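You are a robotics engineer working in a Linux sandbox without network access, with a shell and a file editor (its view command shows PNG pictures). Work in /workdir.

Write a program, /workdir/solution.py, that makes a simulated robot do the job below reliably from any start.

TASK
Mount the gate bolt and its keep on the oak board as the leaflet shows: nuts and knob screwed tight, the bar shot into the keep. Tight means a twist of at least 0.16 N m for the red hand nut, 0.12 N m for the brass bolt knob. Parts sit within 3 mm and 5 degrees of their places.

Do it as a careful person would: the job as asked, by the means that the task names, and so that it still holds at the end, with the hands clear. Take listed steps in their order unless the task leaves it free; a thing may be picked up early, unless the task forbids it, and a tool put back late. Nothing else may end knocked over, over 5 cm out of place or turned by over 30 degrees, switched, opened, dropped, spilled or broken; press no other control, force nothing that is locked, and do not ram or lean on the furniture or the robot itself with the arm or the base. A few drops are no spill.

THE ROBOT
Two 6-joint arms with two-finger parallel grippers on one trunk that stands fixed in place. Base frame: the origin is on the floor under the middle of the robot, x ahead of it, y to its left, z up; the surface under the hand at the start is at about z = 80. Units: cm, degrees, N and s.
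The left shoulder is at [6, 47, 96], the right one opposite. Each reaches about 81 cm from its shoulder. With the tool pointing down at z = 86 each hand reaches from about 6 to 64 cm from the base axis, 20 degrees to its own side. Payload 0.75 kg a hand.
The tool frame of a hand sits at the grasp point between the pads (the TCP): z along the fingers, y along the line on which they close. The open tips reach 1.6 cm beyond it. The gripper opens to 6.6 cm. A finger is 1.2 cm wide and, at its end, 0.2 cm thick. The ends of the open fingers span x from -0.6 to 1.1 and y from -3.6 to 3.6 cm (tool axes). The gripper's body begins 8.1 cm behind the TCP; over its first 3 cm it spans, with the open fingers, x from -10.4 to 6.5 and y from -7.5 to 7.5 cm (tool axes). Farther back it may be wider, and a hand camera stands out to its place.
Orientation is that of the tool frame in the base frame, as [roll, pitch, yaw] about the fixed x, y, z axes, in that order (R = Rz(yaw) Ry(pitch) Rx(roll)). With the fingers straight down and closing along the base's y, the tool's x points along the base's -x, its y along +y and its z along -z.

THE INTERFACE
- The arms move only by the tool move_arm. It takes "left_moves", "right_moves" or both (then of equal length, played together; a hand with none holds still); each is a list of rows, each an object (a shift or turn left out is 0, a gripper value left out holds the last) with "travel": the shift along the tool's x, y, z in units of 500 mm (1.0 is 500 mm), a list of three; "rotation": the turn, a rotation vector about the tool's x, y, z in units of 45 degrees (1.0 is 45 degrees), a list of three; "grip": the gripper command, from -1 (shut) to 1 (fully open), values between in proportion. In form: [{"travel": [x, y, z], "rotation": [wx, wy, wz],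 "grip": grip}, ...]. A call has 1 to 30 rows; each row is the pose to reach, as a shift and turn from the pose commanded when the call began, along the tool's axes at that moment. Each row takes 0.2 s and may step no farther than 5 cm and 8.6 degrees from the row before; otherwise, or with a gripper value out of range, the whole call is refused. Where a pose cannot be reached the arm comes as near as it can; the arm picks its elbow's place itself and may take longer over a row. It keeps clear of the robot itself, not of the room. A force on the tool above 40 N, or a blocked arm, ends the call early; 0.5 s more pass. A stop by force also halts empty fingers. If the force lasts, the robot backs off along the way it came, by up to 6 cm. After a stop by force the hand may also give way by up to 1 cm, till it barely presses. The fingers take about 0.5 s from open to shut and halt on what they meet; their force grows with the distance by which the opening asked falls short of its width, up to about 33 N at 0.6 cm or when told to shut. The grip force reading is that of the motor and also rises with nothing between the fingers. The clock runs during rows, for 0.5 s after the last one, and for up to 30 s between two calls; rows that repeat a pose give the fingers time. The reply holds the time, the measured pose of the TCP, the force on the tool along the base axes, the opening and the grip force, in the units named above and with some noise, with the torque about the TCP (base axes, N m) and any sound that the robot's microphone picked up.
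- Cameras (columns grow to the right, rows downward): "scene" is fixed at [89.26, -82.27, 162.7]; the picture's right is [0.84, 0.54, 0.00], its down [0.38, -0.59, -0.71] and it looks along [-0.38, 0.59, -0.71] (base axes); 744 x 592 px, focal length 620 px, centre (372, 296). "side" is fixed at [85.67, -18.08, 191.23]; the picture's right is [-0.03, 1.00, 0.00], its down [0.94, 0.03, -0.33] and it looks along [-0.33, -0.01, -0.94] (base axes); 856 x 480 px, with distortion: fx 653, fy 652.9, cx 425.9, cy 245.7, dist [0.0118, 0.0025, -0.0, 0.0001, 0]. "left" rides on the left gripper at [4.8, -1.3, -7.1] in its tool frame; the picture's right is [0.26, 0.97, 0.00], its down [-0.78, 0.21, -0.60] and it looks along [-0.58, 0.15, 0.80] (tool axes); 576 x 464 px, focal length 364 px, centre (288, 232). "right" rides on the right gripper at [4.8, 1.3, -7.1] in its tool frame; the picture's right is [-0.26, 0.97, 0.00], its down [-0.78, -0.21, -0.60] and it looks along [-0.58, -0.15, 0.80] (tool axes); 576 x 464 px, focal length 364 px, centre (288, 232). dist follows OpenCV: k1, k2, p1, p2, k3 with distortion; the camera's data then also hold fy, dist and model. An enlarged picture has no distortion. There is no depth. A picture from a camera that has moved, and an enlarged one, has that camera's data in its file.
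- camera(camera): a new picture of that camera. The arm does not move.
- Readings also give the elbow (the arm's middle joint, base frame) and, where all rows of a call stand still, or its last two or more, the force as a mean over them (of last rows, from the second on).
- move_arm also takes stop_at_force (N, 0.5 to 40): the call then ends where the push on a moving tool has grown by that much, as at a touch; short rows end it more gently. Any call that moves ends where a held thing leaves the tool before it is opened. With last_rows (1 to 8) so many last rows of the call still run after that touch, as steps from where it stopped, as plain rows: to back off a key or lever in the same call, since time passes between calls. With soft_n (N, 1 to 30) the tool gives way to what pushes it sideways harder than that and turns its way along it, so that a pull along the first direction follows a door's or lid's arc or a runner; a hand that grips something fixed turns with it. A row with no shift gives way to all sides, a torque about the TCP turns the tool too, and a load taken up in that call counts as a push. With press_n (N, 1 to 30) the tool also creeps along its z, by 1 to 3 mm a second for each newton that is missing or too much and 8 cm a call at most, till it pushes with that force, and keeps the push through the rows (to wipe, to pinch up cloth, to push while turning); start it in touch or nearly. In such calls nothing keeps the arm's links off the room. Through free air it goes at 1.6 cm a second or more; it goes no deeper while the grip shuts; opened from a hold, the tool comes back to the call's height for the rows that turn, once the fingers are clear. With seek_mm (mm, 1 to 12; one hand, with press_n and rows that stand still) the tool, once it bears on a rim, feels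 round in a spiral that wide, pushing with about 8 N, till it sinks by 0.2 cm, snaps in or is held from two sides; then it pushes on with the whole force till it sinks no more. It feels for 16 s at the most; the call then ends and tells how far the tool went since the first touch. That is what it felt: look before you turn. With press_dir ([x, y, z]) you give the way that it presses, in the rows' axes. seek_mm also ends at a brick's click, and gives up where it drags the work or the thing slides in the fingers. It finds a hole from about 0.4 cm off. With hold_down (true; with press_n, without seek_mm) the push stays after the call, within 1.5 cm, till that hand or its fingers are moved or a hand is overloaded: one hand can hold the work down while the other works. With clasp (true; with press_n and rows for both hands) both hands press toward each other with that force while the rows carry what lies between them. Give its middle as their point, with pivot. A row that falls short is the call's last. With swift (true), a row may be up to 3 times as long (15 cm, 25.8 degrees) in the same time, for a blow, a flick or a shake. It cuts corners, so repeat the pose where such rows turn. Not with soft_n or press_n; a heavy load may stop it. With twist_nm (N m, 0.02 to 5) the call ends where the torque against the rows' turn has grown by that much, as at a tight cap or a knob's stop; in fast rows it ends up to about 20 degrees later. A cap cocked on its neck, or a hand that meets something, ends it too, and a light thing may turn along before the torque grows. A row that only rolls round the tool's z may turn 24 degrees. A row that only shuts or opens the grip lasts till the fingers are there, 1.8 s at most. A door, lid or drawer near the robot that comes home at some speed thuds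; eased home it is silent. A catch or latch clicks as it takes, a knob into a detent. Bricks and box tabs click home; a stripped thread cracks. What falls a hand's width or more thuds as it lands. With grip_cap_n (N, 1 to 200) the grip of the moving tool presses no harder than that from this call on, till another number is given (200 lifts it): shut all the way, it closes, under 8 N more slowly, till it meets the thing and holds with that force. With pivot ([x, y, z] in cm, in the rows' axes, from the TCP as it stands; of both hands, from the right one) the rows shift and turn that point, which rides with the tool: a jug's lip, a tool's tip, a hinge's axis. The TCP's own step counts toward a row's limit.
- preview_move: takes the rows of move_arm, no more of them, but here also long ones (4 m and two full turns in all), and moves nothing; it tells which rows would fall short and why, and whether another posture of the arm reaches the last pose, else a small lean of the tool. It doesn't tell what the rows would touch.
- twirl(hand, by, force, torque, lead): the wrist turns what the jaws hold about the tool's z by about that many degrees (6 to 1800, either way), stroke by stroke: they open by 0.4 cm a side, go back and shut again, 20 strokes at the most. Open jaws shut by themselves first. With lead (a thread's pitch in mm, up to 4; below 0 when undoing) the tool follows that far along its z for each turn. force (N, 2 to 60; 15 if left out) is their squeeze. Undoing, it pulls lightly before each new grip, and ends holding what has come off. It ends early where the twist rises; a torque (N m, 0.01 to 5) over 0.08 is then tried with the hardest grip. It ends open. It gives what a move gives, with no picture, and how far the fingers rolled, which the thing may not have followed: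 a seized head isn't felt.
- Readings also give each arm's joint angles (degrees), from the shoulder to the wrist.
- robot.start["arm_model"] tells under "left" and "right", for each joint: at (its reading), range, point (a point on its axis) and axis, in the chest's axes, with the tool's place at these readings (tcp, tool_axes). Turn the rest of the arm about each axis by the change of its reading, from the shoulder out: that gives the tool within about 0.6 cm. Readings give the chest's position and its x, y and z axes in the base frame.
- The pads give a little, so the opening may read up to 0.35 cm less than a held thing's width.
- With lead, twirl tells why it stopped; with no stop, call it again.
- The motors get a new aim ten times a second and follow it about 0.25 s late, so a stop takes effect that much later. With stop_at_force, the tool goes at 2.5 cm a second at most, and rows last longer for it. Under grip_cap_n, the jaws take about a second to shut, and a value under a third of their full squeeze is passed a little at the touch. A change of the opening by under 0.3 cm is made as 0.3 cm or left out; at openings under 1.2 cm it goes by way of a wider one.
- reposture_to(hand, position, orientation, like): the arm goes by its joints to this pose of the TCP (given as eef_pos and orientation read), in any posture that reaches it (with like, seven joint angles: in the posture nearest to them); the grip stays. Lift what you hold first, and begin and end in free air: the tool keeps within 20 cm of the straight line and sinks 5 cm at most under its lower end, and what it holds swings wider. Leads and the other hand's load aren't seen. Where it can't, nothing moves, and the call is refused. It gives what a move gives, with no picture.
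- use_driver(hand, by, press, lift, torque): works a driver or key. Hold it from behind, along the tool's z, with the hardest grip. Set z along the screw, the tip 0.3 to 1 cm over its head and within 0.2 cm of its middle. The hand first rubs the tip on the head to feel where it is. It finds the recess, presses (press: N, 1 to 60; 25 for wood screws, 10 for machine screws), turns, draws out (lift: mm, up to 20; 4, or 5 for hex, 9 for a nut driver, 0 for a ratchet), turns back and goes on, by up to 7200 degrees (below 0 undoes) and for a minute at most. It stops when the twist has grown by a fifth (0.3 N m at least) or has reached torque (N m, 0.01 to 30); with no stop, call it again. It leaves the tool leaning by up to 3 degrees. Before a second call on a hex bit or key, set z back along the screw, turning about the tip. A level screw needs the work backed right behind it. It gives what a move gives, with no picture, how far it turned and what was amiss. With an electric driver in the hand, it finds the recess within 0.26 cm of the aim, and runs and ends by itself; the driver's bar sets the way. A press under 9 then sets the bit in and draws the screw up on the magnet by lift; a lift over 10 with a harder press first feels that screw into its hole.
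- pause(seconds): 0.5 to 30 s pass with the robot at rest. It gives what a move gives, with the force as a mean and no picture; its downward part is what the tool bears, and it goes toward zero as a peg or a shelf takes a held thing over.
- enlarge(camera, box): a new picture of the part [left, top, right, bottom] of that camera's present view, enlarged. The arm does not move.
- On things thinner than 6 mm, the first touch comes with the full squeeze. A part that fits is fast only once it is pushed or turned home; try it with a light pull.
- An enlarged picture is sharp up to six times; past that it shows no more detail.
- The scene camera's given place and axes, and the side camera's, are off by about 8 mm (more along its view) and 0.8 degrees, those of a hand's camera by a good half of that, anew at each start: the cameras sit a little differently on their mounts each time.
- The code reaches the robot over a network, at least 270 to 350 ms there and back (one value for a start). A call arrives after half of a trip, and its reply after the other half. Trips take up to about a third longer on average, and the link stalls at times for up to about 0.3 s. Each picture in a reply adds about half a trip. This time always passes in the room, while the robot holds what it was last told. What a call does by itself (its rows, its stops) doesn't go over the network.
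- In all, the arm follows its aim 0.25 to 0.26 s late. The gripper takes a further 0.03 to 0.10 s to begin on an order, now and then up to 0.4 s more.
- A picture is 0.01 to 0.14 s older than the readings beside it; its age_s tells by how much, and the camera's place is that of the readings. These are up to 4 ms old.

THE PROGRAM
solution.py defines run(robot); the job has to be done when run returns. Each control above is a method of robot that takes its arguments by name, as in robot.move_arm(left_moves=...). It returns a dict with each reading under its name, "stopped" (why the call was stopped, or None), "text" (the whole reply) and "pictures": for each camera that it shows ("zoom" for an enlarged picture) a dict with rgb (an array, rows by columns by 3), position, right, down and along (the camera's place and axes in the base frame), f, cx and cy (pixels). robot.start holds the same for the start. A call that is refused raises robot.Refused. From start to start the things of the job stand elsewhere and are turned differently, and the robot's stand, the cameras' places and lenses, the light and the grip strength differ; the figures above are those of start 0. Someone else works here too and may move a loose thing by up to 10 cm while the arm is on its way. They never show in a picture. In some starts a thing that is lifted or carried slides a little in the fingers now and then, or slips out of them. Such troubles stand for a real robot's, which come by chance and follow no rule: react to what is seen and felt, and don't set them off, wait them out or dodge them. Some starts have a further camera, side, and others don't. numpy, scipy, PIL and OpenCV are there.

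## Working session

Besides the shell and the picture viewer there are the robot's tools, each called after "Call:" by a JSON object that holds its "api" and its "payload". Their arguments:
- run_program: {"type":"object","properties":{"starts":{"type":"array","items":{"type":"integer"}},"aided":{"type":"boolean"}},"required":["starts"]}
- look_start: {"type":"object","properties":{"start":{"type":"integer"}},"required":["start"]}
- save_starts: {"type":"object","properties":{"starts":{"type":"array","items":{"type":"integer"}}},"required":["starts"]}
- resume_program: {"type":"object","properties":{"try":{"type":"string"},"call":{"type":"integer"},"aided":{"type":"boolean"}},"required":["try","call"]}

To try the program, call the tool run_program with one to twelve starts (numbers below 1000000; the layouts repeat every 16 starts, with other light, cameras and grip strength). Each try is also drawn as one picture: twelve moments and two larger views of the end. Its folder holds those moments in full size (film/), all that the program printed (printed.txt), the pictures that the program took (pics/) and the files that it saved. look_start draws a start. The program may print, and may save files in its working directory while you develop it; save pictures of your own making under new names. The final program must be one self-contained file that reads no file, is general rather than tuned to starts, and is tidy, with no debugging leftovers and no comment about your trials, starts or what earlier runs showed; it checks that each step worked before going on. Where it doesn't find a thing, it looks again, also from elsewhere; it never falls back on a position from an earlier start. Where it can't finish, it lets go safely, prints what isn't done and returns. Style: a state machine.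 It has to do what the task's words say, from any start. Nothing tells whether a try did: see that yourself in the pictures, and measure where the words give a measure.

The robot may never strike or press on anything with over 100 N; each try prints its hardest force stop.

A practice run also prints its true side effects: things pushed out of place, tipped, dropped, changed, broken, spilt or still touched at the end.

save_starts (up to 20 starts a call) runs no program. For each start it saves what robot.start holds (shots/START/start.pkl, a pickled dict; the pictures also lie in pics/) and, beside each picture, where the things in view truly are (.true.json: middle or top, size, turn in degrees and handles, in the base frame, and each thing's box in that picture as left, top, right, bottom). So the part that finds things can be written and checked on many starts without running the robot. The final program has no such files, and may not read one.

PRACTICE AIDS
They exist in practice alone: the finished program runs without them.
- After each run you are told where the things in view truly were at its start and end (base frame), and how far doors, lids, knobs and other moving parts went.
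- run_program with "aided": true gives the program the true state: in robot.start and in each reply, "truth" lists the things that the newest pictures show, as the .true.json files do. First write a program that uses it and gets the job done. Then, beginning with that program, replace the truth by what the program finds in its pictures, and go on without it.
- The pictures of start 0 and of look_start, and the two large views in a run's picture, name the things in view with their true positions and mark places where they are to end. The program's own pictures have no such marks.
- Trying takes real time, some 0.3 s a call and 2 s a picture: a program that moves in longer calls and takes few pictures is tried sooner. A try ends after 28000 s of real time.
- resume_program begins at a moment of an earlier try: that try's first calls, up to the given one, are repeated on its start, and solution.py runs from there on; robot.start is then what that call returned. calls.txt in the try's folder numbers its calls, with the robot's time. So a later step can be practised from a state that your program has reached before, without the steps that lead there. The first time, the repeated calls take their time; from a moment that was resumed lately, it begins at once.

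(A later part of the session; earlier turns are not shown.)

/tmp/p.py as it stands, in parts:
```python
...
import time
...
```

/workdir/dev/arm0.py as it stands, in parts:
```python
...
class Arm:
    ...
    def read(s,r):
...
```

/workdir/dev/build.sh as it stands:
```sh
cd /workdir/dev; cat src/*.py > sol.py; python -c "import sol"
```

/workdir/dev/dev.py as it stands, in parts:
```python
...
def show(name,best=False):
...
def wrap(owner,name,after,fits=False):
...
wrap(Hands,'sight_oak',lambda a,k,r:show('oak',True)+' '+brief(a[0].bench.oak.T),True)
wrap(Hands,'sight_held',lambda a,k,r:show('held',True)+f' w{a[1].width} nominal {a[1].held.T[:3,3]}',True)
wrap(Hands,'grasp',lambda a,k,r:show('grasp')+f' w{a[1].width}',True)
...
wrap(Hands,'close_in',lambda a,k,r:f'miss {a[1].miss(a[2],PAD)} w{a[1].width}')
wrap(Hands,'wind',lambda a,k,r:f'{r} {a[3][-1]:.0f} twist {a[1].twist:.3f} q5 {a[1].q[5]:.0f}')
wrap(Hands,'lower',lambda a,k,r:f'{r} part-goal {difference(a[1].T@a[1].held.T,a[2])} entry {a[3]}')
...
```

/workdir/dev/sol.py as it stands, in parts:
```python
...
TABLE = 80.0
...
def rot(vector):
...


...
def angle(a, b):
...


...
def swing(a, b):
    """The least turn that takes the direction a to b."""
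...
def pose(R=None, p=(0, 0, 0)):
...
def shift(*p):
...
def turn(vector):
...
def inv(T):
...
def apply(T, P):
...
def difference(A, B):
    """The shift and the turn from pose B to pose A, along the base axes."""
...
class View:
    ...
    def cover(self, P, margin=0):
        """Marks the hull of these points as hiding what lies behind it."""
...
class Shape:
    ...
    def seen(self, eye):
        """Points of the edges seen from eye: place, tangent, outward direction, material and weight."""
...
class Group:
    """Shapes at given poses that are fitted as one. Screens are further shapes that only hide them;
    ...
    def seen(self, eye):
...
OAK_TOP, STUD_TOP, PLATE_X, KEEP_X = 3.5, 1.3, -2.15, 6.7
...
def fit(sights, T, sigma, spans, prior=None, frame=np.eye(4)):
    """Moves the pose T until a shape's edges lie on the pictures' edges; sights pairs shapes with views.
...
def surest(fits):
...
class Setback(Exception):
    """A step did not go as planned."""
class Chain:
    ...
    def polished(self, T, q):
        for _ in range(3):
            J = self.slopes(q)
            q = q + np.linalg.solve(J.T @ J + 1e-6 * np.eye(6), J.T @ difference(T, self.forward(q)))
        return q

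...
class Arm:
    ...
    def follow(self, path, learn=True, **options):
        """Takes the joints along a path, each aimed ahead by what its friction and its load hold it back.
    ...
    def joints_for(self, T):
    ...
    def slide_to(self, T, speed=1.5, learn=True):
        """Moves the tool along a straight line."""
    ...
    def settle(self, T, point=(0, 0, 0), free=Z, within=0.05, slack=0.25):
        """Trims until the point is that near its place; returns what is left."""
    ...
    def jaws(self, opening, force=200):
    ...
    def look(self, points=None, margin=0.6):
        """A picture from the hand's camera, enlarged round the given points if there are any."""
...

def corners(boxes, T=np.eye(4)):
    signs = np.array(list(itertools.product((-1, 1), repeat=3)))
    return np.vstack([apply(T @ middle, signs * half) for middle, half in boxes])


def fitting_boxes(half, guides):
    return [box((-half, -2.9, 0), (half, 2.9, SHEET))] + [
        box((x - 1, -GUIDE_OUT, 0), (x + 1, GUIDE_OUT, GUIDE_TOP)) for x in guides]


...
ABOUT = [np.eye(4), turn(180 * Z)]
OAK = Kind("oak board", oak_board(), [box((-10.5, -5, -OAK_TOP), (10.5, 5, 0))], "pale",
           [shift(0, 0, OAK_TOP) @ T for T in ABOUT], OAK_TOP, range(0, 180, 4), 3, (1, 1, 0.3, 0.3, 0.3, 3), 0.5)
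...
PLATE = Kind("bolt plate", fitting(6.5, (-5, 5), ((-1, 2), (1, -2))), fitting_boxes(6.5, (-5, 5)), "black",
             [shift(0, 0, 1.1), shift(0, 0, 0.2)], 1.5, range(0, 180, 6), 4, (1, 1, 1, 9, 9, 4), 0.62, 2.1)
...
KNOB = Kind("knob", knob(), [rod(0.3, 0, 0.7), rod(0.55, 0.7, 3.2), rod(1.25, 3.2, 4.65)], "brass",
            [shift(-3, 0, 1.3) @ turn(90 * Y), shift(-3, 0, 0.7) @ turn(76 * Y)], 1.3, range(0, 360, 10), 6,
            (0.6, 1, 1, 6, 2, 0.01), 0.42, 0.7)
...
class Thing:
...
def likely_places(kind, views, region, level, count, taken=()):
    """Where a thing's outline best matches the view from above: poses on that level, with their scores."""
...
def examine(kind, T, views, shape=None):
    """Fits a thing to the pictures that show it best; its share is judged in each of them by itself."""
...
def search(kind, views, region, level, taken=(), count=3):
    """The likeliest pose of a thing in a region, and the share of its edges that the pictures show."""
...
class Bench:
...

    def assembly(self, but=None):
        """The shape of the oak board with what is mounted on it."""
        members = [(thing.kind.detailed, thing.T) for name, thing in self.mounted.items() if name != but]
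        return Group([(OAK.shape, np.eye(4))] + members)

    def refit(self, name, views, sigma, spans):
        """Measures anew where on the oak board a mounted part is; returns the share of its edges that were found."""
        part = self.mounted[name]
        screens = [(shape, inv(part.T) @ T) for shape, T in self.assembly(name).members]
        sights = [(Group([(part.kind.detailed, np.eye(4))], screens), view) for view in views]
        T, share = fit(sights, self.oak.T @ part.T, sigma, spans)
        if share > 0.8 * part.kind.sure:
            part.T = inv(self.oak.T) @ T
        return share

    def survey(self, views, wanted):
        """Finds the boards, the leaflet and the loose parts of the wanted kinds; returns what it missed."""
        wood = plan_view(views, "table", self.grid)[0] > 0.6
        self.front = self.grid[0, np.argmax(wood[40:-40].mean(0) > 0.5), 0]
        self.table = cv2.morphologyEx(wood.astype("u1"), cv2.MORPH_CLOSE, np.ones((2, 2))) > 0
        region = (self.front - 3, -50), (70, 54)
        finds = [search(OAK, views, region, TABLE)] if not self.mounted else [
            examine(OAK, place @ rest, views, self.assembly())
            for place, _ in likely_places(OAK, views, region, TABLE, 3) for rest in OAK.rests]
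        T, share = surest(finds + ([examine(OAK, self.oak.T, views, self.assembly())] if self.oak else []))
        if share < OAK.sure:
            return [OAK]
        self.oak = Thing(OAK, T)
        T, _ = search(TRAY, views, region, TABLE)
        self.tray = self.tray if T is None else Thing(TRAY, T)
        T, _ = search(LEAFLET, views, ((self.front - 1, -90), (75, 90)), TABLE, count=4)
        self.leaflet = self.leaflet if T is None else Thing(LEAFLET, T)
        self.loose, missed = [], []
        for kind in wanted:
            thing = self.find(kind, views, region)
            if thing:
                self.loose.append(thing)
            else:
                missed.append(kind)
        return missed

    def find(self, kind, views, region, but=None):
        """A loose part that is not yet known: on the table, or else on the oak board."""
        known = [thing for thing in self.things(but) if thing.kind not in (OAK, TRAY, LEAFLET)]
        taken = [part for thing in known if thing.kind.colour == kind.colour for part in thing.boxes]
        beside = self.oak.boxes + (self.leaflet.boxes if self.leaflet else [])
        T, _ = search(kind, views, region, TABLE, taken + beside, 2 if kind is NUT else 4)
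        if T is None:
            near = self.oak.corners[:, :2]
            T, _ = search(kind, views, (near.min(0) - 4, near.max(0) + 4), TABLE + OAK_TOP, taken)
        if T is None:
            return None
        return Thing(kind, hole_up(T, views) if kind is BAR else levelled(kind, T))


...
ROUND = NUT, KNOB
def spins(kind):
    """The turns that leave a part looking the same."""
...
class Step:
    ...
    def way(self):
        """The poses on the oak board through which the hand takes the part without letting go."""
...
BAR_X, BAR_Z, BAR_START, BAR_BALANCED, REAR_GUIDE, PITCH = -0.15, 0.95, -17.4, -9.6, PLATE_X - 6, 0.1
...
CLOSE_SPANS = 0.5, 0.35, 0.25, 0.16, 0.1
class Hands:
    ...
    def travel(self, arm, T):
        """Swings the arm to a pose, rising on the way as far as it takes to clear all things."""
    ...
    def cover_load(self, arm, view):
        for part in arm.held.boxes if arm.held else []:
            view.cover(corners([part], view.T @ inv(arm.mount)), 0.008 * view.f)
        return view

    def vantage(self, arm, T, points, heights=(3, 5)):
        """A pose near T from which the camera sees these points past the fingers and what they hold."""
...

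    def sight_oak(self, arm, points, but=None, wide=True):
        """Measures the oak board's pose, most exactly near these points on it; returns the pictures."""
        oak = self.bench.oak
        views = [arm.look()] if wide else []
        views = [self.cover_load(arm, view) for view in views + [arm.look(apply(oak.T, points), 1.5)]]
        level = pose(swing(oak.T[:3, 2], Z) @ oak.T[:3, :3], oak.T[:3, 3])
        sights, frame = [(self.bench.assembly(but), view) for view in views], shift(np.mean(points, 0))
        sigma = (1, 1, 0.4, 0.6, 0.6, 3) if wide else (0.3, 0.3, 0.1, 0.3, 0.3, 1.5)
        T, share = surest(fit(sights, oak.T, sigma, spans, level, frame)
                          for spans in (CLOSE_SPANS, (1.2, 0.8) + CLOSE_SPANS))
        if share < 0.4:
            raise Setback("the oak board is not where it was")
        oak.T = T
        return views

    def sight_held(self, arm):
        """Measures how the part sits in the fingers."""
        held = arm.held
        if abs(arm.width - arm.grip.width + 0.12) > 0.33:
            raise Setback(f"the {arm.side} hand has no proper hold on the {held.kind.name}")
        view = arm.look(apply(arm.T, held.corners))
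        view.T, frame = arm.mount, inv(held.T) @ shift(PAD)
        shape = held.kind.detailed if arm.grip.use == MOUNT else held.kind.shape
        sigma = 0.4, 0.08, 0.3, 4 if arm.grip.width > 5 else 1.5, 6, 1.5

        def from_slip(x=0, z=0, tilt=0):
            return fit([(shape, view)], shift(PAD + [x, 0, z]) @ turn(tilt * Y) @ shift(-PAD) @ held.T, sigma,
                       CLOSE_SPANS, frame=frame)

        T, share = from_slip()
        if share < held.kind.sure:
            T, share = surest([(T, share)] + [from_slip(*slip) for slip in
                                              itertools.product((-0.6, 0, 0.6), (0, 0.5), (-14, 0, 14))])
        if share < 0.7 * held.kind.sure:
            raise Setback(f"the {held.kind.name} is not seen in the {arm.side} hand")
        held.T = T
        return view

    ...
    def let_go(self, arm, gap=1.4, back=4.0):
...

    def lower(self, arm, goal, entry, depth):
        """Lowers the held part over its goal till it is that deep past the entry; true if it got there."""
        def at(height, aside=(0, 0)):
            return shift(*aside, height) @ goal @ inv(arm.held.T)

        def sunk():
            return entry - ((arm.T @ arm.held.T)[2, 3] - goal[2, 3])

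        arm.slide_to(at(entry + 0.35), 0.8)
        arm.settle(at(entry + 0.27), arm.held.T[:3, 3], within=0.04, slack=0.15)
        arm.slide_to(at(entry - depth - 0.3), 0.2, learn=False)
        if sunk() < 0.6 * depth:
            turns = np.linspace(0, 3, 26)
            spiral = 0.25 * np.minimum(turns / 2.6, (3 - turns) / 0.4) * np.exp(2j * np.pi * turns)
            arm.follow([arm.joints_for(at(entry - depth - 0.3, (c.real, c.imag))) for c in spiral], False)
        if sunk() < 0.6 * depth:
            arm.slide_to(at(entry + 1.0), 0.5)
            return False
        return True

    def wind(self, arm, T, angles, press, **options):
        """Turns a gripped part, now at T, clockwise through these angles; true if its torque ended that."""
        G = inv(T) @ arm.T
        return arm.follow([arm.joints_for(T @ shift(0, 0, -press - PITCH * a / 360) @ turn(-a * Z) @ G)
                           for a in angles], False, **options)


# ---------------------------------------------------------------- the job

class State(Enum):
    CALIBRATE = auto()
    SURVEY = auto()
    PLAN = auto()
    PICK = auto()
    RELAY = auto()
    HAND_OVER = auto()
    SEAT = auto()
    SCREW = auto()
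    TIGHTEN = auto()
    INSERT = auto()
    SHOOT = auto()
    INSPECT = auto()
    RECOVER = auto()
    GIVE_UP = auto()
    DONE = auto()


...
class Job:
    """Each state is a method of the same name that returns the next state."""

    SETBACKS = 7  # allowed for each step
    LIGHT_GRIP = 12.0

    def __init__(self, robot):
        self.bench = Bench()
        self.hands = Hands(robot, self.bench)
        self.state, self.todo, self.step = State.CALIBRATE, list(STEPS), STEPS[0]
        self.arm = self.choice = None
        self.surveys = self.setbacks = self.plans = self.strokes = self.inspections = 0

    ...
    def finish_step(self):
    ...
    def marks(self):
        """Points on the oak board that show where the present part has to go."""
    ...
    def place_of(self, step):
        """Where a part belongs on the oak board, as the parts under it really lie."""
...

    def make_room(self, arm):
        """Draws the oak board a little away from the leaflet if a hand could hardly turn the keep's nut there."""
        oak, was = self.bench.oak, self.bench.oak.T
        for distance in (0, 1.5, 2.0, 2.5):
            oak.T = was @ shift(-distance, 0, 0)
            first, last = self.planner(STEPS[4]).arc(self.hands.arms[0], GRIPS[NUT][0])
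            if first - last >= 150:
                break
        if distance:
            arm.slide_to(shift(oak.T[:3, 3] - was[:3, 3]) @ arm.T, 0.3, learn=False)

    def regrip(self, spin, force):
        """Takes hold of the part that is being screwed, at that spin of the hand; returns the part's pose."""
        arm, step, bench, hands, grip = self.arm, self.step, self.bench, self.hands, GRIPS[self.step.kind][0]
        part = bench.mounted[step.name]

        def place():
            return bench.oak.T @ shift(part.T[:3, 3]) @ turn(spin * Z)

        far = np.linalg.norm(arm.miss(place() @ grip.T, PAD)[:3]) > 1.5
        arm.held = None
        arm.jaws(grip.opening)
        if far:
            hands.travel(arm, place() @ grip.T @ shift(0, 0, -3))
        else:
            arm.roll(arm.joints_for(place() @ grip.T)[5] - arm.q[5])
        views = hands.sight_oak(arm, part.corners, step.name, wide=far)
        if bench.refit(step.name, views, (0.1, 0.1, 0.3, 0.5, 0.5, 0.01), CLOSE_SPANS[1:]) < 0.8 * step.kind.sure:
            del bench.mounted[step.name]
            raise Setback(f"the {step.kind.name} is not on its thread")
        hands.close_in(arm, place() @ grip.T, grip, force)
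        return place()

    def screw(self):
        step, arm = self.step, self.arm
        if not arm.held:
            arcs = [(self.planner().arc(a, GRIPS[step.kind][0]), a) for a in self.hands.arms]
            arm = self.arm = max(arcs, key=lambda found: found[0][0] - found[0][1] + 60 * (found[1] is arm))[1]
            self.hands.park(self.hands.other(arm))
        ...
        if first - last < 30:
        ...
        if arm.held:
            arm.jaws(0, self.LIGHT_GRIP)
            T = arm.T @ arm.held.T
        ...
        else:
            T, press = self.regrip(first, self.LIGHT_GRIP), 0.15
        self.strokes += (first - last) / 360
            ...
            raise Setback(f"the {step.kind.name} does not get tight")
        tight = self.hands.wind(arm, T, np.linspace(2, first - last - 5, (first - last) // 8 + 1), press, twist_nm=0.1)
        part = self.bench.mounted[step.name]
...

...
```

Call:
{"api": "run_program", "payload": {"starts": [32,33,37,39], "aided": true}}

```text
start 32: the program ran to its end; ended at 1086 s after 473 calls; force stops 0; side effects: none; picture: runs/024_start32/film.png
truly, at the start (base frame, cm): bolt plate middle [40.2, 26.5, 82.7], turned -90.0 degrees; bolt keep middle [30.4, 26.0, 81.9], turned 18.0 degrees; square steel bar middle [50.3, 22.1, 80.6], turned -74.0 degrees; red hand nut middle [32.4, 15.9, 82.3], turned 136.0 degrees; red hand nut middle [37.8, -1.9, 81.4], turned -179.0 degrees; red hand nut middle [43.6, 11.9, 82.3], turned 64.0 degrees; brass bolt knob middle [50.4, 9.4, 81.2], turned 22.0 degrees; oak sample board middle [40.0, -15.0, 82.4], turned -90.0 degrees; gate bolt parts board middle [37.2, 17.5, 80.9], turned -90.0 degrees; twenty-two millimetre spanner middle [53.8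, -3.9, 80.4], turned -88.0 degrees; blue padlock shackle middle [62.5, 22.5, 80.6], slid to 0.95 (shut 0.0, open 0.9); blue padlock middle [66.3, 24.2, 80.9], turned -65.0 degrees; small padlock shackle middle [69.6, -13.2, 85.2], slid to 0.8 (shut 0.0, open 0.8); twenty-four millimetre spanner middle [54.6, -31.5, 80.5], turned 91.0 degrees; blue padlock key middle [68.2, 25.1, 80.9], turned -65.0 degrees; small padlock middle [69.6, -13.2, 81.6], turned 145.0 degrees
truly, at the end (base frame, cm): bolt plate middle [39.9, -12.5, 84.6], turned 89.0 degrees; bolt keep middle [39.9, -21.2, 84.6], turned 90.0 degrees; square steel bar middle [50.3, 22.1, 80.6], turned -74.0 degrees; red hand nut middle [32.4, 15.9, 82.3], turned 136.0 degrees; red hand nut middle [41.8, -11.5, 85.3], turned 98.0 degrees; red hand nut middle [37.8, -13.5, 85.3], turned -66.0 degrees; brass bolt knob middle [50.4, 9.4, 81.2], turned 22.0 degrees; oak sample board middle [39.8, -14.5, 82.4], turned -90.0 degrees; twenty-two millimetre spanner middle [53.8, -3.9, 80.4], turned -88.0 degrees; twenty-four millimetre spanner middle [54.6, -31.5, 80.5], turned 91.0 degrees; small padlock shackle middle [69.6, -13.2, 85.2], slid to 0.8 (shut 0.0, open 0.8); small padlock middle [69.6, -13.2, 81.6], turned 145.0 degrees; gate bolt parts board middle [37.2, 17.5, 80.9], turned -90.0 degrees; gate bolt leaflet middle [37.7, -52.7, 93.3], turned -93.0 degrees; large lock nut middle [57.0, -50.5, 81.3], turned -90.0 degrees; big padlock shackle middle [71.2, -38.4, 86.2], slid to 1.05 (shut 0.0, open 1.1)
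truly, parts that move: blue padlock shackle slides from 0 (shut) to 9 (open) mm: 9.5 at the start, 9.5 to 9.5 on the way, 9.5 at the end; small padlock shackle slides from 0 (shut) to 8 (open) mm: 8 at the start, 8 to 8 on the way, 8 at the end; big padlock shackle slides from 0 (shut) to 11 (open) mm: 10.5 at the start, 10.5 to 10.5 on the way, 10.5 at the end; vice jaw slides from 0 (shut) to 80 (open) mm: -0 at the start, -0 to -0 on the way, -0 at the end; vice screw bar turns from 0 (shut) to 200 (open) degrees: -0 at the start, -0 to -0 on the way, -0 at the end
[101] bolt plate, seat: the bolt plate does not go on
[416] nut 2, screw: the oak board is not where it was
[473] nut 2, screw: the right arm stopped in row 10 (right hand): the held thing left the tool; the commanded pose is now the measured one
end 1086s todo 4

start 33: the program ran to its end; ended at 261 s after 136 calls; force stops 0; side effects: none; picture: runs/024_start33/film.png
truly, at the start (base frame, cm): bolt plate middle [36.4, 18.7, 82.7], turned -153.0 degrees; bolt keep middle [41.5, -8.7, 81.5], turned 2.0 degrees; square steel bar middle [27.0, 12.5, 82.3], turned -90.0 degrees; red hand nut middle [32.4, 4.6, 82.3], turned 17.0 degrees; red hand nut middle [20.4, -3.4, 81.4], turned 113.0 degrees; red hand nut middle [29.7, -4.8, 82.3], turned -20.0 degrees; brass bolt knob middle [27.0, -15.6, 81.2], turned -15.0 degrees; gate bolt parts board middle [32.0, 5.5, 80.9], turned -90.0 degrees; oak sample board middle [35.0, -25.0, 82.4], turned -90.0 degrees; twenty-two millimetre spanner middle [48.8, -13.9, 80.4], turned -88.0 degrees; blue padlock shackle middle [57.5, 12.5, 80.6], slid to 0.95 (shut 0.0, open 0.9); blue padlock middle [61.3, 14.2, 80.9], turned -65.0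 degrees; blue padlock key middle [63.2, 15.1, 80.9], turned -65.0 degrees; twenty-four millimetre spanner middle [49.6, -41.5, 80.5], turned 91.0 degrees; small padlock shackle middle [64.6, -23.2, 85.2], slid to 0.8 (shut 0.0, open 0.8); small padlock middle [64.6, -23.2, 81.6], turned 145.0 degrees
truly, at the end (base frame, cm): bolt plate middle [35.1, -23.5, 85.7], turned 86.0 degrees; bolt keep middle [41.5, -8.7, 81.5], turned 2.0 degrees; square steel bar middle [27.0, 12.5, 82.3], turned -90.0 degrees; red hand nut middle [32.4, 4.6, 82.3], turned 17.0 degrees; red hand nut middle [20.4, -3.4, 81.4], turned 113.0 degrees; red hand nut middle [29.7, -4.8, 82.3], turned -20.0 degrees; brass bolt knob middle [27.0, -15.6, 81.2], turned -15.0 degrees; oak sample board middle [35.0, -25.0, 82.4], turned -90.0 degrees; gate bolt parts board middle [32.0, 5.5, 80.9], turned -90.0 degrees; gate bolt leaflet middle [32.4, -63.2, 93.3], turned -93.0 degrees
truly, parts that move: blue padlock shackle slides from 0 (shut) to 9 (open) mm: 9.5 at the start, 9.5 to 9.5 on the way, 9.5 at the end; small padlock shackle slides from 0 (shut) to 8 (open) mm: 8 at the start, 8 to 8 on the way, 8 at the end; big padlock shackle slides from 0 (shut) to 11 (open) mm: 10.5 at the start, 10.5 to 10.5 on the way, 10.5 at the end; vice jaw slides from 0 (shut) to 80 (open) mm: -0 at the start, -0 to -0 on the way, -0 at the end; vice screw bar turns from 0 (shut) to 200 (open) degrees: -0 at the start, -0 to -0 on the way, -0 at the end
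[91] bolt plate, seat: the oak board is not where it was
[136] bolt plate, survey: the oak board is not found
end 261s todo 7

start 37: the program ran to its end; ended at 666 s after 288 calls; force stops 0; side effects: none; picture: runs/024_start37/film.png
truly, at the start (base frame, cm): bolt plate middle [43.9, 12.3, 82.4], turned 60.0 degrees; bolt keep middle [41.5, -11.0, 81.9], turned 129.0 degrees; square steel bar middle [28.3, 9.3, 81.6], turned -71.0 degrees; red hand nut middle [42.0, -2.0, 82.3], turned -90.0 degrees; red hand nut middle [49.8, -11.5, 81.4], turned -163.0 degrees; red hand nut middle [49.0, -5.1, 81.4], turned -46.0 degrees; brass bolt knob middle [27.5, -20.4, 81.2], turned 170.0 degrees; gate bolt parts board middle [37.0, 0.5, 80.9], turned -90.0 degrees; oak sample board middle [40.0, -30.0, 82.4], turned -90.0 degrees; twenty-two millimetre spanner middle [53.8, -18.9, 80.4], turned -88.0 degrees; twenty-four millimetre spanner middle [54.6, -46.5, 80.5], turned 91.0 degrees; blue padlock shackle middle [62.5, 7.5, 80.6], slid to 0.95 (shut 0.0, open 0.9); small padlock shackle middle [69.6, -28.2, 85.2], slid to 0.8 (shut 0.0, open 0.8); blue padlock middle [66.3, 9.2, 80.9], turned -65.0 degrees; small padlock middle [69.6, -28.2, 81.6], turned 145.0 degrees; blue padlock key middle [68.2, 10.1, 80.9], turned -65.0 degrees
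truly, at the end (base frame, cm): bolt plate middle [40.0, -27.8, 84.6], turned -90.0 degrees; bolt keep middle [40.1, -36.5, 84.6], turned 90.0 degrees; square steel bar middle [28.3, 9.3, 81.6], turned -71.0 degrees; red hand nut middle [38.1, -28.8, 85.7], turned 6.0 degrees; red hand nut middle [42.1, -26.8, 85.3], turned -132.0 degrees; red hand nut middle [49.0, -5.1, 81.4], turned -46.0 degrees; brass bolt knob middle [27.5, -20.4, 81.2], turned 170.0 degrees; oak sample board middle [40.1, -29.8, 82.4], turned -90.0 degrees; twenty-two millimetre spanner middle [53.8, -18.9, 80.4], turned -88.0 degrees; twenty-four millimetre spanner middle [54.6, -46.5, 80.5], turned 91.0 degrees; gate bolt parts board middle [36.9, 0.4, 80.9], turned -90.0 degrees; small padlock shackle middle [69.6, -28.2, 85.2], slid to 0.8 (shut 0.0, open 0.8); small padlock middle [69.6, -28.2, 81.6], turned 145.0 degrees; gate bolt leaflet middle [36.5, -68.5, 93.3], turned -90.0 degrees; seventeen millimetre spanner middle [77.1, -19.3, 80.3], turned -109.0 degrees; big padlock shackle middle [71.3, -53.4, 86.2], slid to 1.05 (shut 0.0, open 1.1)
truly, parts that move: blue padlock shackle slides from 0 (shut) to 9 (open) mm: 9.5 at the start, 9.5 to 9.5 on the way, 9.5 at the end; small padlock shackle slides from 0 (shut) to 8 (open) mm: 8 at the start, 8 to 8 on the way, 8 at the end; vice jaw slides from 0 (shut) to 80 (open) mm: -0 at the start, -0 to -0 on the way, -0 at the end; vice screw bar turns from 0 (shut) to 200 (open) degrees: -0 at the start, -0 to -0 on the way, -0 at the end; big padlock shackle slides from 0 (shut) to 11 (open) mm: 10.5 at the start, 10.5 to 10.5 on the way, 10.5 at the end
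[226] nut 2, screw: the oak board is not where it was
[288] nut 2, screw: the oak board is not where it was
end 665s todo 4

start 39: the program ran to its end; ended at 602 s after 261 calls; force stops 0; side effects: none; picture: runs/024_start39/film.png
truly, at the start (base frame, cm): bolt plate middle [35.0, 29.5, 82.7], turned -90.0 degrees; bolt keep middle [23.6, 8.0, 81.9], turned 7.0 degrees; square steel bar middle [25.2, 35.8, 81.5], turned -109.0 degrees; red hand nut middle [34.6, 17.3, 82.3], turned -102.0 degrees; red hand nut middle [47.6, 30.1, 81.4], turned -139.0 degrees; red hand nut middle [43.7, 23.4, 81.4], turned -146.0 degrees; brass bolt knob middle [22.8, -1.8, 81.2], turned -64.0 degrees; oak sample board middle [35.0, -10.0, 82.4], turned -90.0 degrees; gate bolt parts board middle [32.0, 20.5, 80.9], turned -90.0 degrees; twenty-two millimetre spanner middle [48.8, 1.1, 80.4], turned -88.0 degrees; blue padlock shackle middle [57.5, 27.5, 80.6], slid to 0.95 (shut 0.0, open 0.9); twenty-four millimetre spanner middle [49.6, -26.5, 80.5], turned 91.0 degrees; blue padlock middle [61.3, 29.2, 80.9], turned -65.0 degrees; small padlock shackle middle [64.6, -8.2, 85.2], slid to 0.8 (shut 0.0, open 0.8); vice jaw middle [57.0, 67.0, 87.0], slid to -0.0 (shut 0.0, open 8.0); blue padlock key middle [63.2, 30.1, 80.9], turned -65.0 degrees
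truly, at the end (base frame, cm): bolt plate middle [36.0, -5.8, 84.6], turned -88.0 degrees; bolt keep middle [36.2, -14.5, 84.6], turned -88.0 degrees; square steel bar middle [25.2, 35.8, 81.5], turned -109.0 degrees; red hand nut middle [38.0, -4.7, 85.3], turned -28.0 degrees; red hand nut middle [47.6, 30.1, 81.4], turned -139.0 degrees; red hand nut middle [43.7, 23.4, 81.4], turned -146.0 degrees; brass bolt knob middle [22.8, -1.8, 81.2], turned -64.0 degrees; oak sample board middle [36.0, -7.8, 82.4], turned -88.0 degrees; twenty-two millimetre spanner middle [48.8, 1.1, 80.4], turned -88.0 degrees; twenty-four millimetre spanner middle [49.6, -26.5, 80.5], turned 91.0 degrees; small padlock shackle middle [64.6, -8.2, 85.2], slid to 0.8 (shut 0.0, open 0.8); small padlock middle [64.6, -8.2, 81.6], turned 145.0 degrees; gate bolt parts board middle [32.0, 20.5, 80.9], turned -90.0 degrees; seventeen millimetre spanner middle [72.1, 0.7, 80.3], turned -109.0 degrees; big padlock shackle middle [66.3, -33.4, 86.2], slid to 1.05 (shut 0.0, open 1.1); blue padlock shackle middle [57.5, 27.5, 80.6], slid to 0.95 (shut 0.0, open 0.9)
truly, parts that move: blue padlock shackle slides from 0 (shut) to 9 (open) mm: 9.5 at the start, 9.5 to 9.5 on the way, 9.5 at the end; small padlock shackle slides from 0 (shut) to 8 (open) mm: 8 at the start, 8 to 8 on the way, 8 at the end; vice jaw slides from 0 (shut) to 80 (open) mm: -0 at the start, -0 to -0 on the way, -0 at the end; big padlock shackle slides from 0 (shut) to 11 (open) mm: 10.5 at the start, 10.5 to 10.5 on the way, 10.5 at the end; vice screw bar turns from 0 (shut) to 200 (open) degrees: -0 at the start, -0 to -0 on the way, -0 at the end
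[204] nut 1, screw: the right arm stopped in row 17 (right hand): the held thing left the tool; the commanded pose is now the measured one
[261] nut 1, screw: the right arm stopped in row 13 (right hand): the held thing left the tool; the commanded pose is now the measured one
end 602s todo 5
```

```bash
ls -t /tmp/bash_jobs.$UID/ | head -3; d=/tmp/bash_jobs.$UID/$(ls -t /tmp/bash_jobs.$UID/ | sed -n 2p); ls -la $d
```

```text
059d21752e05
total 12
drwx------ 3 agent agent 4096 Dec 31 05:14 .
drwxrwxrwt 5 root  root  4096 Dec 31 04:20 ..
drwx------ 2 agent agent 4096 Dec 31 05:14 059d21752e05
```

```bash
cd /workdir; cat > dev/ed.py <<'E'
"""python dev/ed.py  (script on stdin; kept in /tmp/last_edit.py; all or nothing)"""
import glob,sys,os
S={}
def _f(n):
    f=n if isinstance(n,str) else glob.glob(f'/workdir/dev/src/{n}*')[0]
    S.setdefault(f,open(f).read());return f
def sub(n,a,b):
    f=_f(n);assert S[f].count(a)==1,(f,S[f].count(a),a);S[f]=S[f].replace(a,b)
def block(n,start,end,new):
    f=_f(n);s=S[f];assert s.count(start)==1,(f,s.count(start),start);a=s.index(start);b=s.index(end,a+1) if end else len(s);S[f]=s[:a]+new+s[b:]
src=open(sys.argv[1]).read() if len(sys.argv)>1 else sys.stdin.read();open('/tmp/last_edit.py','w').write(src)
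exec(src)
for f,s in S.items():open(f,'w').write(s)
print('edited' if os.system('bash /workdir/dev/build.sh')==0 else 'BUILD FAILED')
E
python dev/ed.py <<'E'
block(50,'def corners(boxes','def fitting_boxes','''BOX_CORNERS = np.array(list(itertools.product((-1, 1), repeat=3)))
ROD_CORNERS = np.array([rot(yaw * Z) @ [1.03, 0, z] for yaw in range(0, 360, 30) for z in (-1, 1)])


def corners(boxes, T=np.eye(4), signs=BOX_CORNERS):
    return np.vstack([apply(T @ middle, signs * half) for middle, half in boxes])


''')
block(50,'    def assembly(','    def refit','''    def assembly(self, but=None, marks=None):
        """The shape of the oak board with what is mounted on it; one part may be left in only to hide the rest."""
        parts = {name: (thing.kind.detailed, thing.T) for name, thing in self.mounted.items()}
        screens = [parts.pop(but)] if but in parts else []
        return Group([(OAK.shape, np.eye(4)), *parts.values()], screens, marks)

''')
block(50,'        finds = [search(OAK','        self.oak = Thing(OAK, T)','''        T = self.find_oak(views, region)
        if T is None:
            return [OAK]
''')
sub(50,'''    def find(self, kind''','''    def find_oak(self, views, region):
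        """The oak board's pose: by its own outline, by the plate on it, or where it was last seen."""
        poses = [place @ rest for place, _ in likely_places(OAK, views, region, TABLE, 3) for rest in OAK.rests]
        if PLATE.name in self.mounted:
            poses += [place @ spin @ shift(-PLATE_X, 0, 0) for spin in ABOUT
                      for place, _ in likely_places(PLATE, views, region, TABLE + OAK_TOP, 1)]
        finds = [examine(OAK, T, views, self.assembly()) for T in poses]
        if self.oak:
            T, share = examine(OAK, self.oak.T, views, self.assembly())
            finds.append((T, share + 0.12 * (np.linalg.norm(difference(T, self.oak.T)[:2]) < 1)))
        T, share = surest(finds)
        return T if share > OAK.sure else None

    def find(self, kind''')
sub(70,"view.cover(corners([part], view.T @ inv(arm.mount)), 0.008 * view.f)","""signs = ROD_CORNERS if arm.held.kind in ROUND else BOX_CORNERS
            view.cover(corners([part], view.T @ inv(arm.mount), signs), 0.008 * view.f)""")
block(70,'    def sight_oak','    def sight_held','''    def sight_oak(self, arm, points, but=None):
        """Measures the oak board's pose, most exactly near these points on it; returns the pictures."""
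        oak = self.bench.oak
        views = [self.cover_load(arm, view) for view in (arm.look(), arm.look(apply(oak.T, points), 1.5))]
        level = pose(swing(oak.T[:3, 2], Z) @ oak.T[:3, :3], oak.T[:3, 3])
        sights, frame = [(self.bench.assembly(but), view) for view in views], shift(np.mean(points, 0))
        T, share = surest(fit(sights, oak.T, (1, 1, 0.3, 0.6, 0.6, 3), spans, level, frame)
                          for spans in (CLOSE_SPANS, (1.2, 0.8) + CLOSE_SPANS))
        if share < 0.4:
            raise Setback("the oak board is not where it was")
        oak.T = T
        return views

    def sight_marks(self, views, marks, but=None):
        """Shifts the oak board's pose until what lies close to these marks is where the pictures show it."""
        oak, sights = self.bench.oak, [(self.bench.assembly(but, marks), view) for view in views]
        T, share = fit(sights, oak.T, (0.12, 0.12, 0.01, 0.01, 0.01, 0.8), CLOSE_SPANS[1:] + (0.07,),
                       frame=shift(np.mean(marks, 0)))
        if share > 0.4:
            oak.T = T

''')
block(70,'    def lower(',None,'''    def lower(self, arm, goal, entry, depth):
        """Lowers the held part over its goal till it is that deep past the entry; true if it got there.
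        If it bears on the rim, it feels round in a spiral."""
        def at(height, aside=0j):
            return shift(aside.real, aside.imag, height) @ goal @ inv(arm.held.T)

        def sunk():
            self.sight_held(arm)
            return (arm.T @ arm.held.T)[2, 3] - goal[2, 3] < entry - 0.6 * depth

        arm.slide_to(at(entry + 0.35), 0.8)
        arm.settle(at(entry + 0.27), arm.held.T[:3, 3], within=0.04, slack=0.15)
        arm.slide_to(at(entry - depth - 0.25), 0.2, learn=False)
        if sunk():
            return True
        turns = np.linspace(0, 3, 27)
        spiral = 0.28 * np.minimum(turns / 2.5, (3 - turns) / 0.5) * np.exp(2j * np.pi * turns)
        heights = entry - np.interp(turns, (0, 2.5, 3), (0.2, 0.35, depth + 0.25))
        arm.follow([arm.joints_for(at(*step)) for step in zip(heights, spiral)], False)
        if sunk():
            return True
        arm.slide_to(at(entry + 1.0), 0.5)
        return False

    def wind(self, arm, T, degrees, press):
        """Turns a gripped part, now at T, clockwise by that much; true if it met its seat on the way."""
        G, angles = inv(T) @ arm.T, np.linspace(2, degrees, int(degrees / 8) + 2)
        for leg in np.array_split(angles, len(angles) // 31 + 1):
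            path = [arm.joints_for(T @ shift(0, 0, -press - PITCH * a / 360) @ turn(-a * Z) @ G) for a in leg]
            if arm.follow(path, False, twist_nm=0.07) or arm.twist > 0.13:
                return True
        return False
''')
block(80,'        for _ in range(3):\n            T = bench.oak.T @ self.place_of','    def make_room','''        for _ in range(4):
            T = bench.oak.T @ self.place_of(step) @ spin @ inv(arm.held.T)
            hands.travel(arm, hands.vantage(arm, T, apply(bench.oak.T, self.marks())))
            views = hands.sight_oak(arm, self.marks())
            if step.kind is KNOB:
                bench.refit("bar", views, (0.3, 0.05, 0.01, 0.01, 0.01, 0.2), CLOSE_SPANS)
            hands.sight_marks(views, self.marks())
            arm.slide_to(bench.oak.T @ self.place_of(step) @ shift(0, 0, step.entry + 1.1) @ spin @ inv(arm.held.T))
            hands.sight_held(arm)
            hands.sight_marks([hands.cover_load(arm, arm.look(apply(bench.oak.T, self.marks())))], self.marks())
            goal = bench.oak.T @ self.place_of(step) @ spin
            if hands.lower(arm, goal, step.entry, step.entry - step.thread if step.thread else 0.5):
                break
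        else:
            raise Setback(f"the {step.kind.name} does not go on")
        if step.thread:
            bench.mounted[step.name] = Thing(step.kind, self.place_of(step) @ shift(0, 0, step.thread))
            return State.SCREW
        arm.slide_to(shift(0, 0, -0.15) @ goal @ inv(arm.held.T), 0.3, learn=False)
        if step.kind is PLATE:
            self.make_room(arm)
        hands.let_go(arm, 1.0)
        return State.CHECK

    def check(self):
        """Looks whether the plate or the keep lies flat on its studs."""
        step, bench = self.step, self.bench
        part = bench.mounted[step.name] = Thing(step.kind, step.place)
        try:
            views = self.hands.sight_oak(self.arm, part.corners, step.name)
            self.hands.sight_marks(views, self.marks(), step.name)
            share = bench.refit(step.name, views, (0.3, 0.3, 0.5, 3, 3, 2), CLOSE_SPANS)
        finally:
            del bench.mounted[step.name]
        off = difference(part.T, step.place)
        if share < 0.8 * step.kind.sure or np.linalg.norm(off[:3]) > 0.45 or np.linalg.norm(off[3:]) > 5:
            raise Setback(f"the {step.kind.name} does not lie in its place")
        bench.mounted[step.name] = Thing(step.kind, step.place)
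        return self.finish_step()

''')
sub(80,"    SCREW = auto()","    CHECK = auto()\n    SCREW = auto()")
sub(80,"LIGHT_GRIP = 12.0","RUNNING_GRIP = 22.0")
sub(80,"arm.jaws(0, self.LIGHT_GRIP)","arm.jaws(0, self.RUNNING_GRIP)")
sub(80,"self.regrip(first, self.LIGHT_GRIP)","self.regrip(first, self.RUNNING_GRIP)")
sub(80,"part.corners, step.name, wide=far)","part.corners, step.name)")
sub(80,"np.linspace(2, first - last - 5, (first - last) // 8 + 1), press, twist_nm=0.1)","first - last - 5, press)")
D='/workdir/dev/dev.py'
sub(D,"{a[3][-1]:.0f}","{a[3]:.0f}");sub(D,"wrap(Hands,'sight_held'","wrap(Hands,'sight_marks',lambda a,k,r:show('marks'),True)\nwrap(Hands,'sight_held'")
E
grep -n "marks=None" dev/sol.py; sed -n '/===== SEAT/,/RECOVER/p' runs/024_start32/trace.txt | grep -v "travel" | cut -c1-150 | head -16
```

```text
edited
259:    def __init__(self, members, screens=(), marks=None):
1097:    def assembly(self, but=None, marks=None):
[62 127s] ===== SEAT bolt plate cpu 31
[65 132s] sight_oak share 0.66 d[ 0.01 -0.3  -0.13] [ 1.16 -0.34 -0.31] [ 40.46 -14.42  83.23] z[-0.01 -0.    1.  ] yaw-89.6
[67 136s] sight_held share 0.69 d[-0.31  0.03 -0.32] [-0.27 -7.16 -0.38] w1.97 nominal [-2.74  0.05  5.48]
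[72 146s] settle 0.439 miss [ 0.4   0.19 -0.15 -0.98  1.27  0.45]
[75 157s] lower False part-goal [0.11 0.22 1.94 0.35 0.09 0.17] entry 1.3
[78 159s] sight_oak share 0.68 d[ 0.13 -0.29  0.14] [-0.2   0.31  0.4 ] [ 40.17 -14.55  83.36] z[-0.01 -0.01  1.  ] yaw-89.2
[80 162s] sight_held share 0.63 d[ 0.01  0.06 -0.04] [ 0.4  -0.51 -0.59] w1.97 nominal [-2.7  -0.01  5.51]
[85 171s] settle 0.027 miss [ 0.01 -0.03 -0.32  0.33  0.42  0.37]
[88 182s] lower False part-goal [ 0.09  0.11  2.03 -0.    0.15  0.21] entry 1.3
[91 184s] sight_oak share 0.66 d[0.02 0.01 0.01] [ 0.08 -0.14 -0.05] [ 40.18 -14.57  83.37] z[-0.01 -0.01  1.  ] yaw-89.2
[93 187s] sight_held share 0.66 d[-0. -0.  0.] [-0.02  0.02 -0.  ] w1.97 nominal [-2.7  -0.01  5.51]
[98 196s] settle 0.084 miss [-0.08  0.01  0.16  0.44  0.17 -0.23]
[101 206s] lower False part-goal [ 0.04  0.05  1.86 -0.05  0.07 -0.02] entry 1.3
[101 206s] PRINT bolt plate, seat: the bolt plate does not go on
[101 206s] ===== RECOVER bolt plate cpu 33
[165 347s] ===== SEAT bolt plate cpu 63
```

```bash
cd /workdir; python dev/ed.py <<'E'
sub(60,"        return 1.5 * min(costs), spins(self.kind)[np.argmin(costs)]","        lean = angle(G[:3, 2], -Z) / (20 if self.kind is BAR else 13)\n        return 1.5 * min(costs) + lean ** 2, spins(self.kind)[np.argmin(costs)]")
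E
N=2 python /tmp/p.py 0 1 2 5 6 7 9 10 12 15
```

```text
edited
0 3s bolt:l2(7)>[34,5,0.9]r10(2) | keep:l10(6)>[31,-3,0.0]r0(0)
1 2s bolt:l1(9)>[39,3,1.8]r10(1) | keep:r15(3)
2 3s bolt:l14(10) | keep:r21(7)
5 2s bolt:l15(9)>[40,6,1.8]r10(2) | keep:r0(0)
6 2s bolt:l21*(15)>[47,5,1.8]r20(6) | keep:r1(4)
7 1s bolt:l10(3) | keep:r10(3)
9 2s bolt:l16(7) | keep:r16(0)
10 3s bolt:l21(6)>[29,2,0.9]r0(0) | keep:r24(7)
12 2s bolt:l27(11) | keep:r10(2)
15 2s bolt:l14(10)>[33,15,1.8]r20(6) | keep:r11(1)
```

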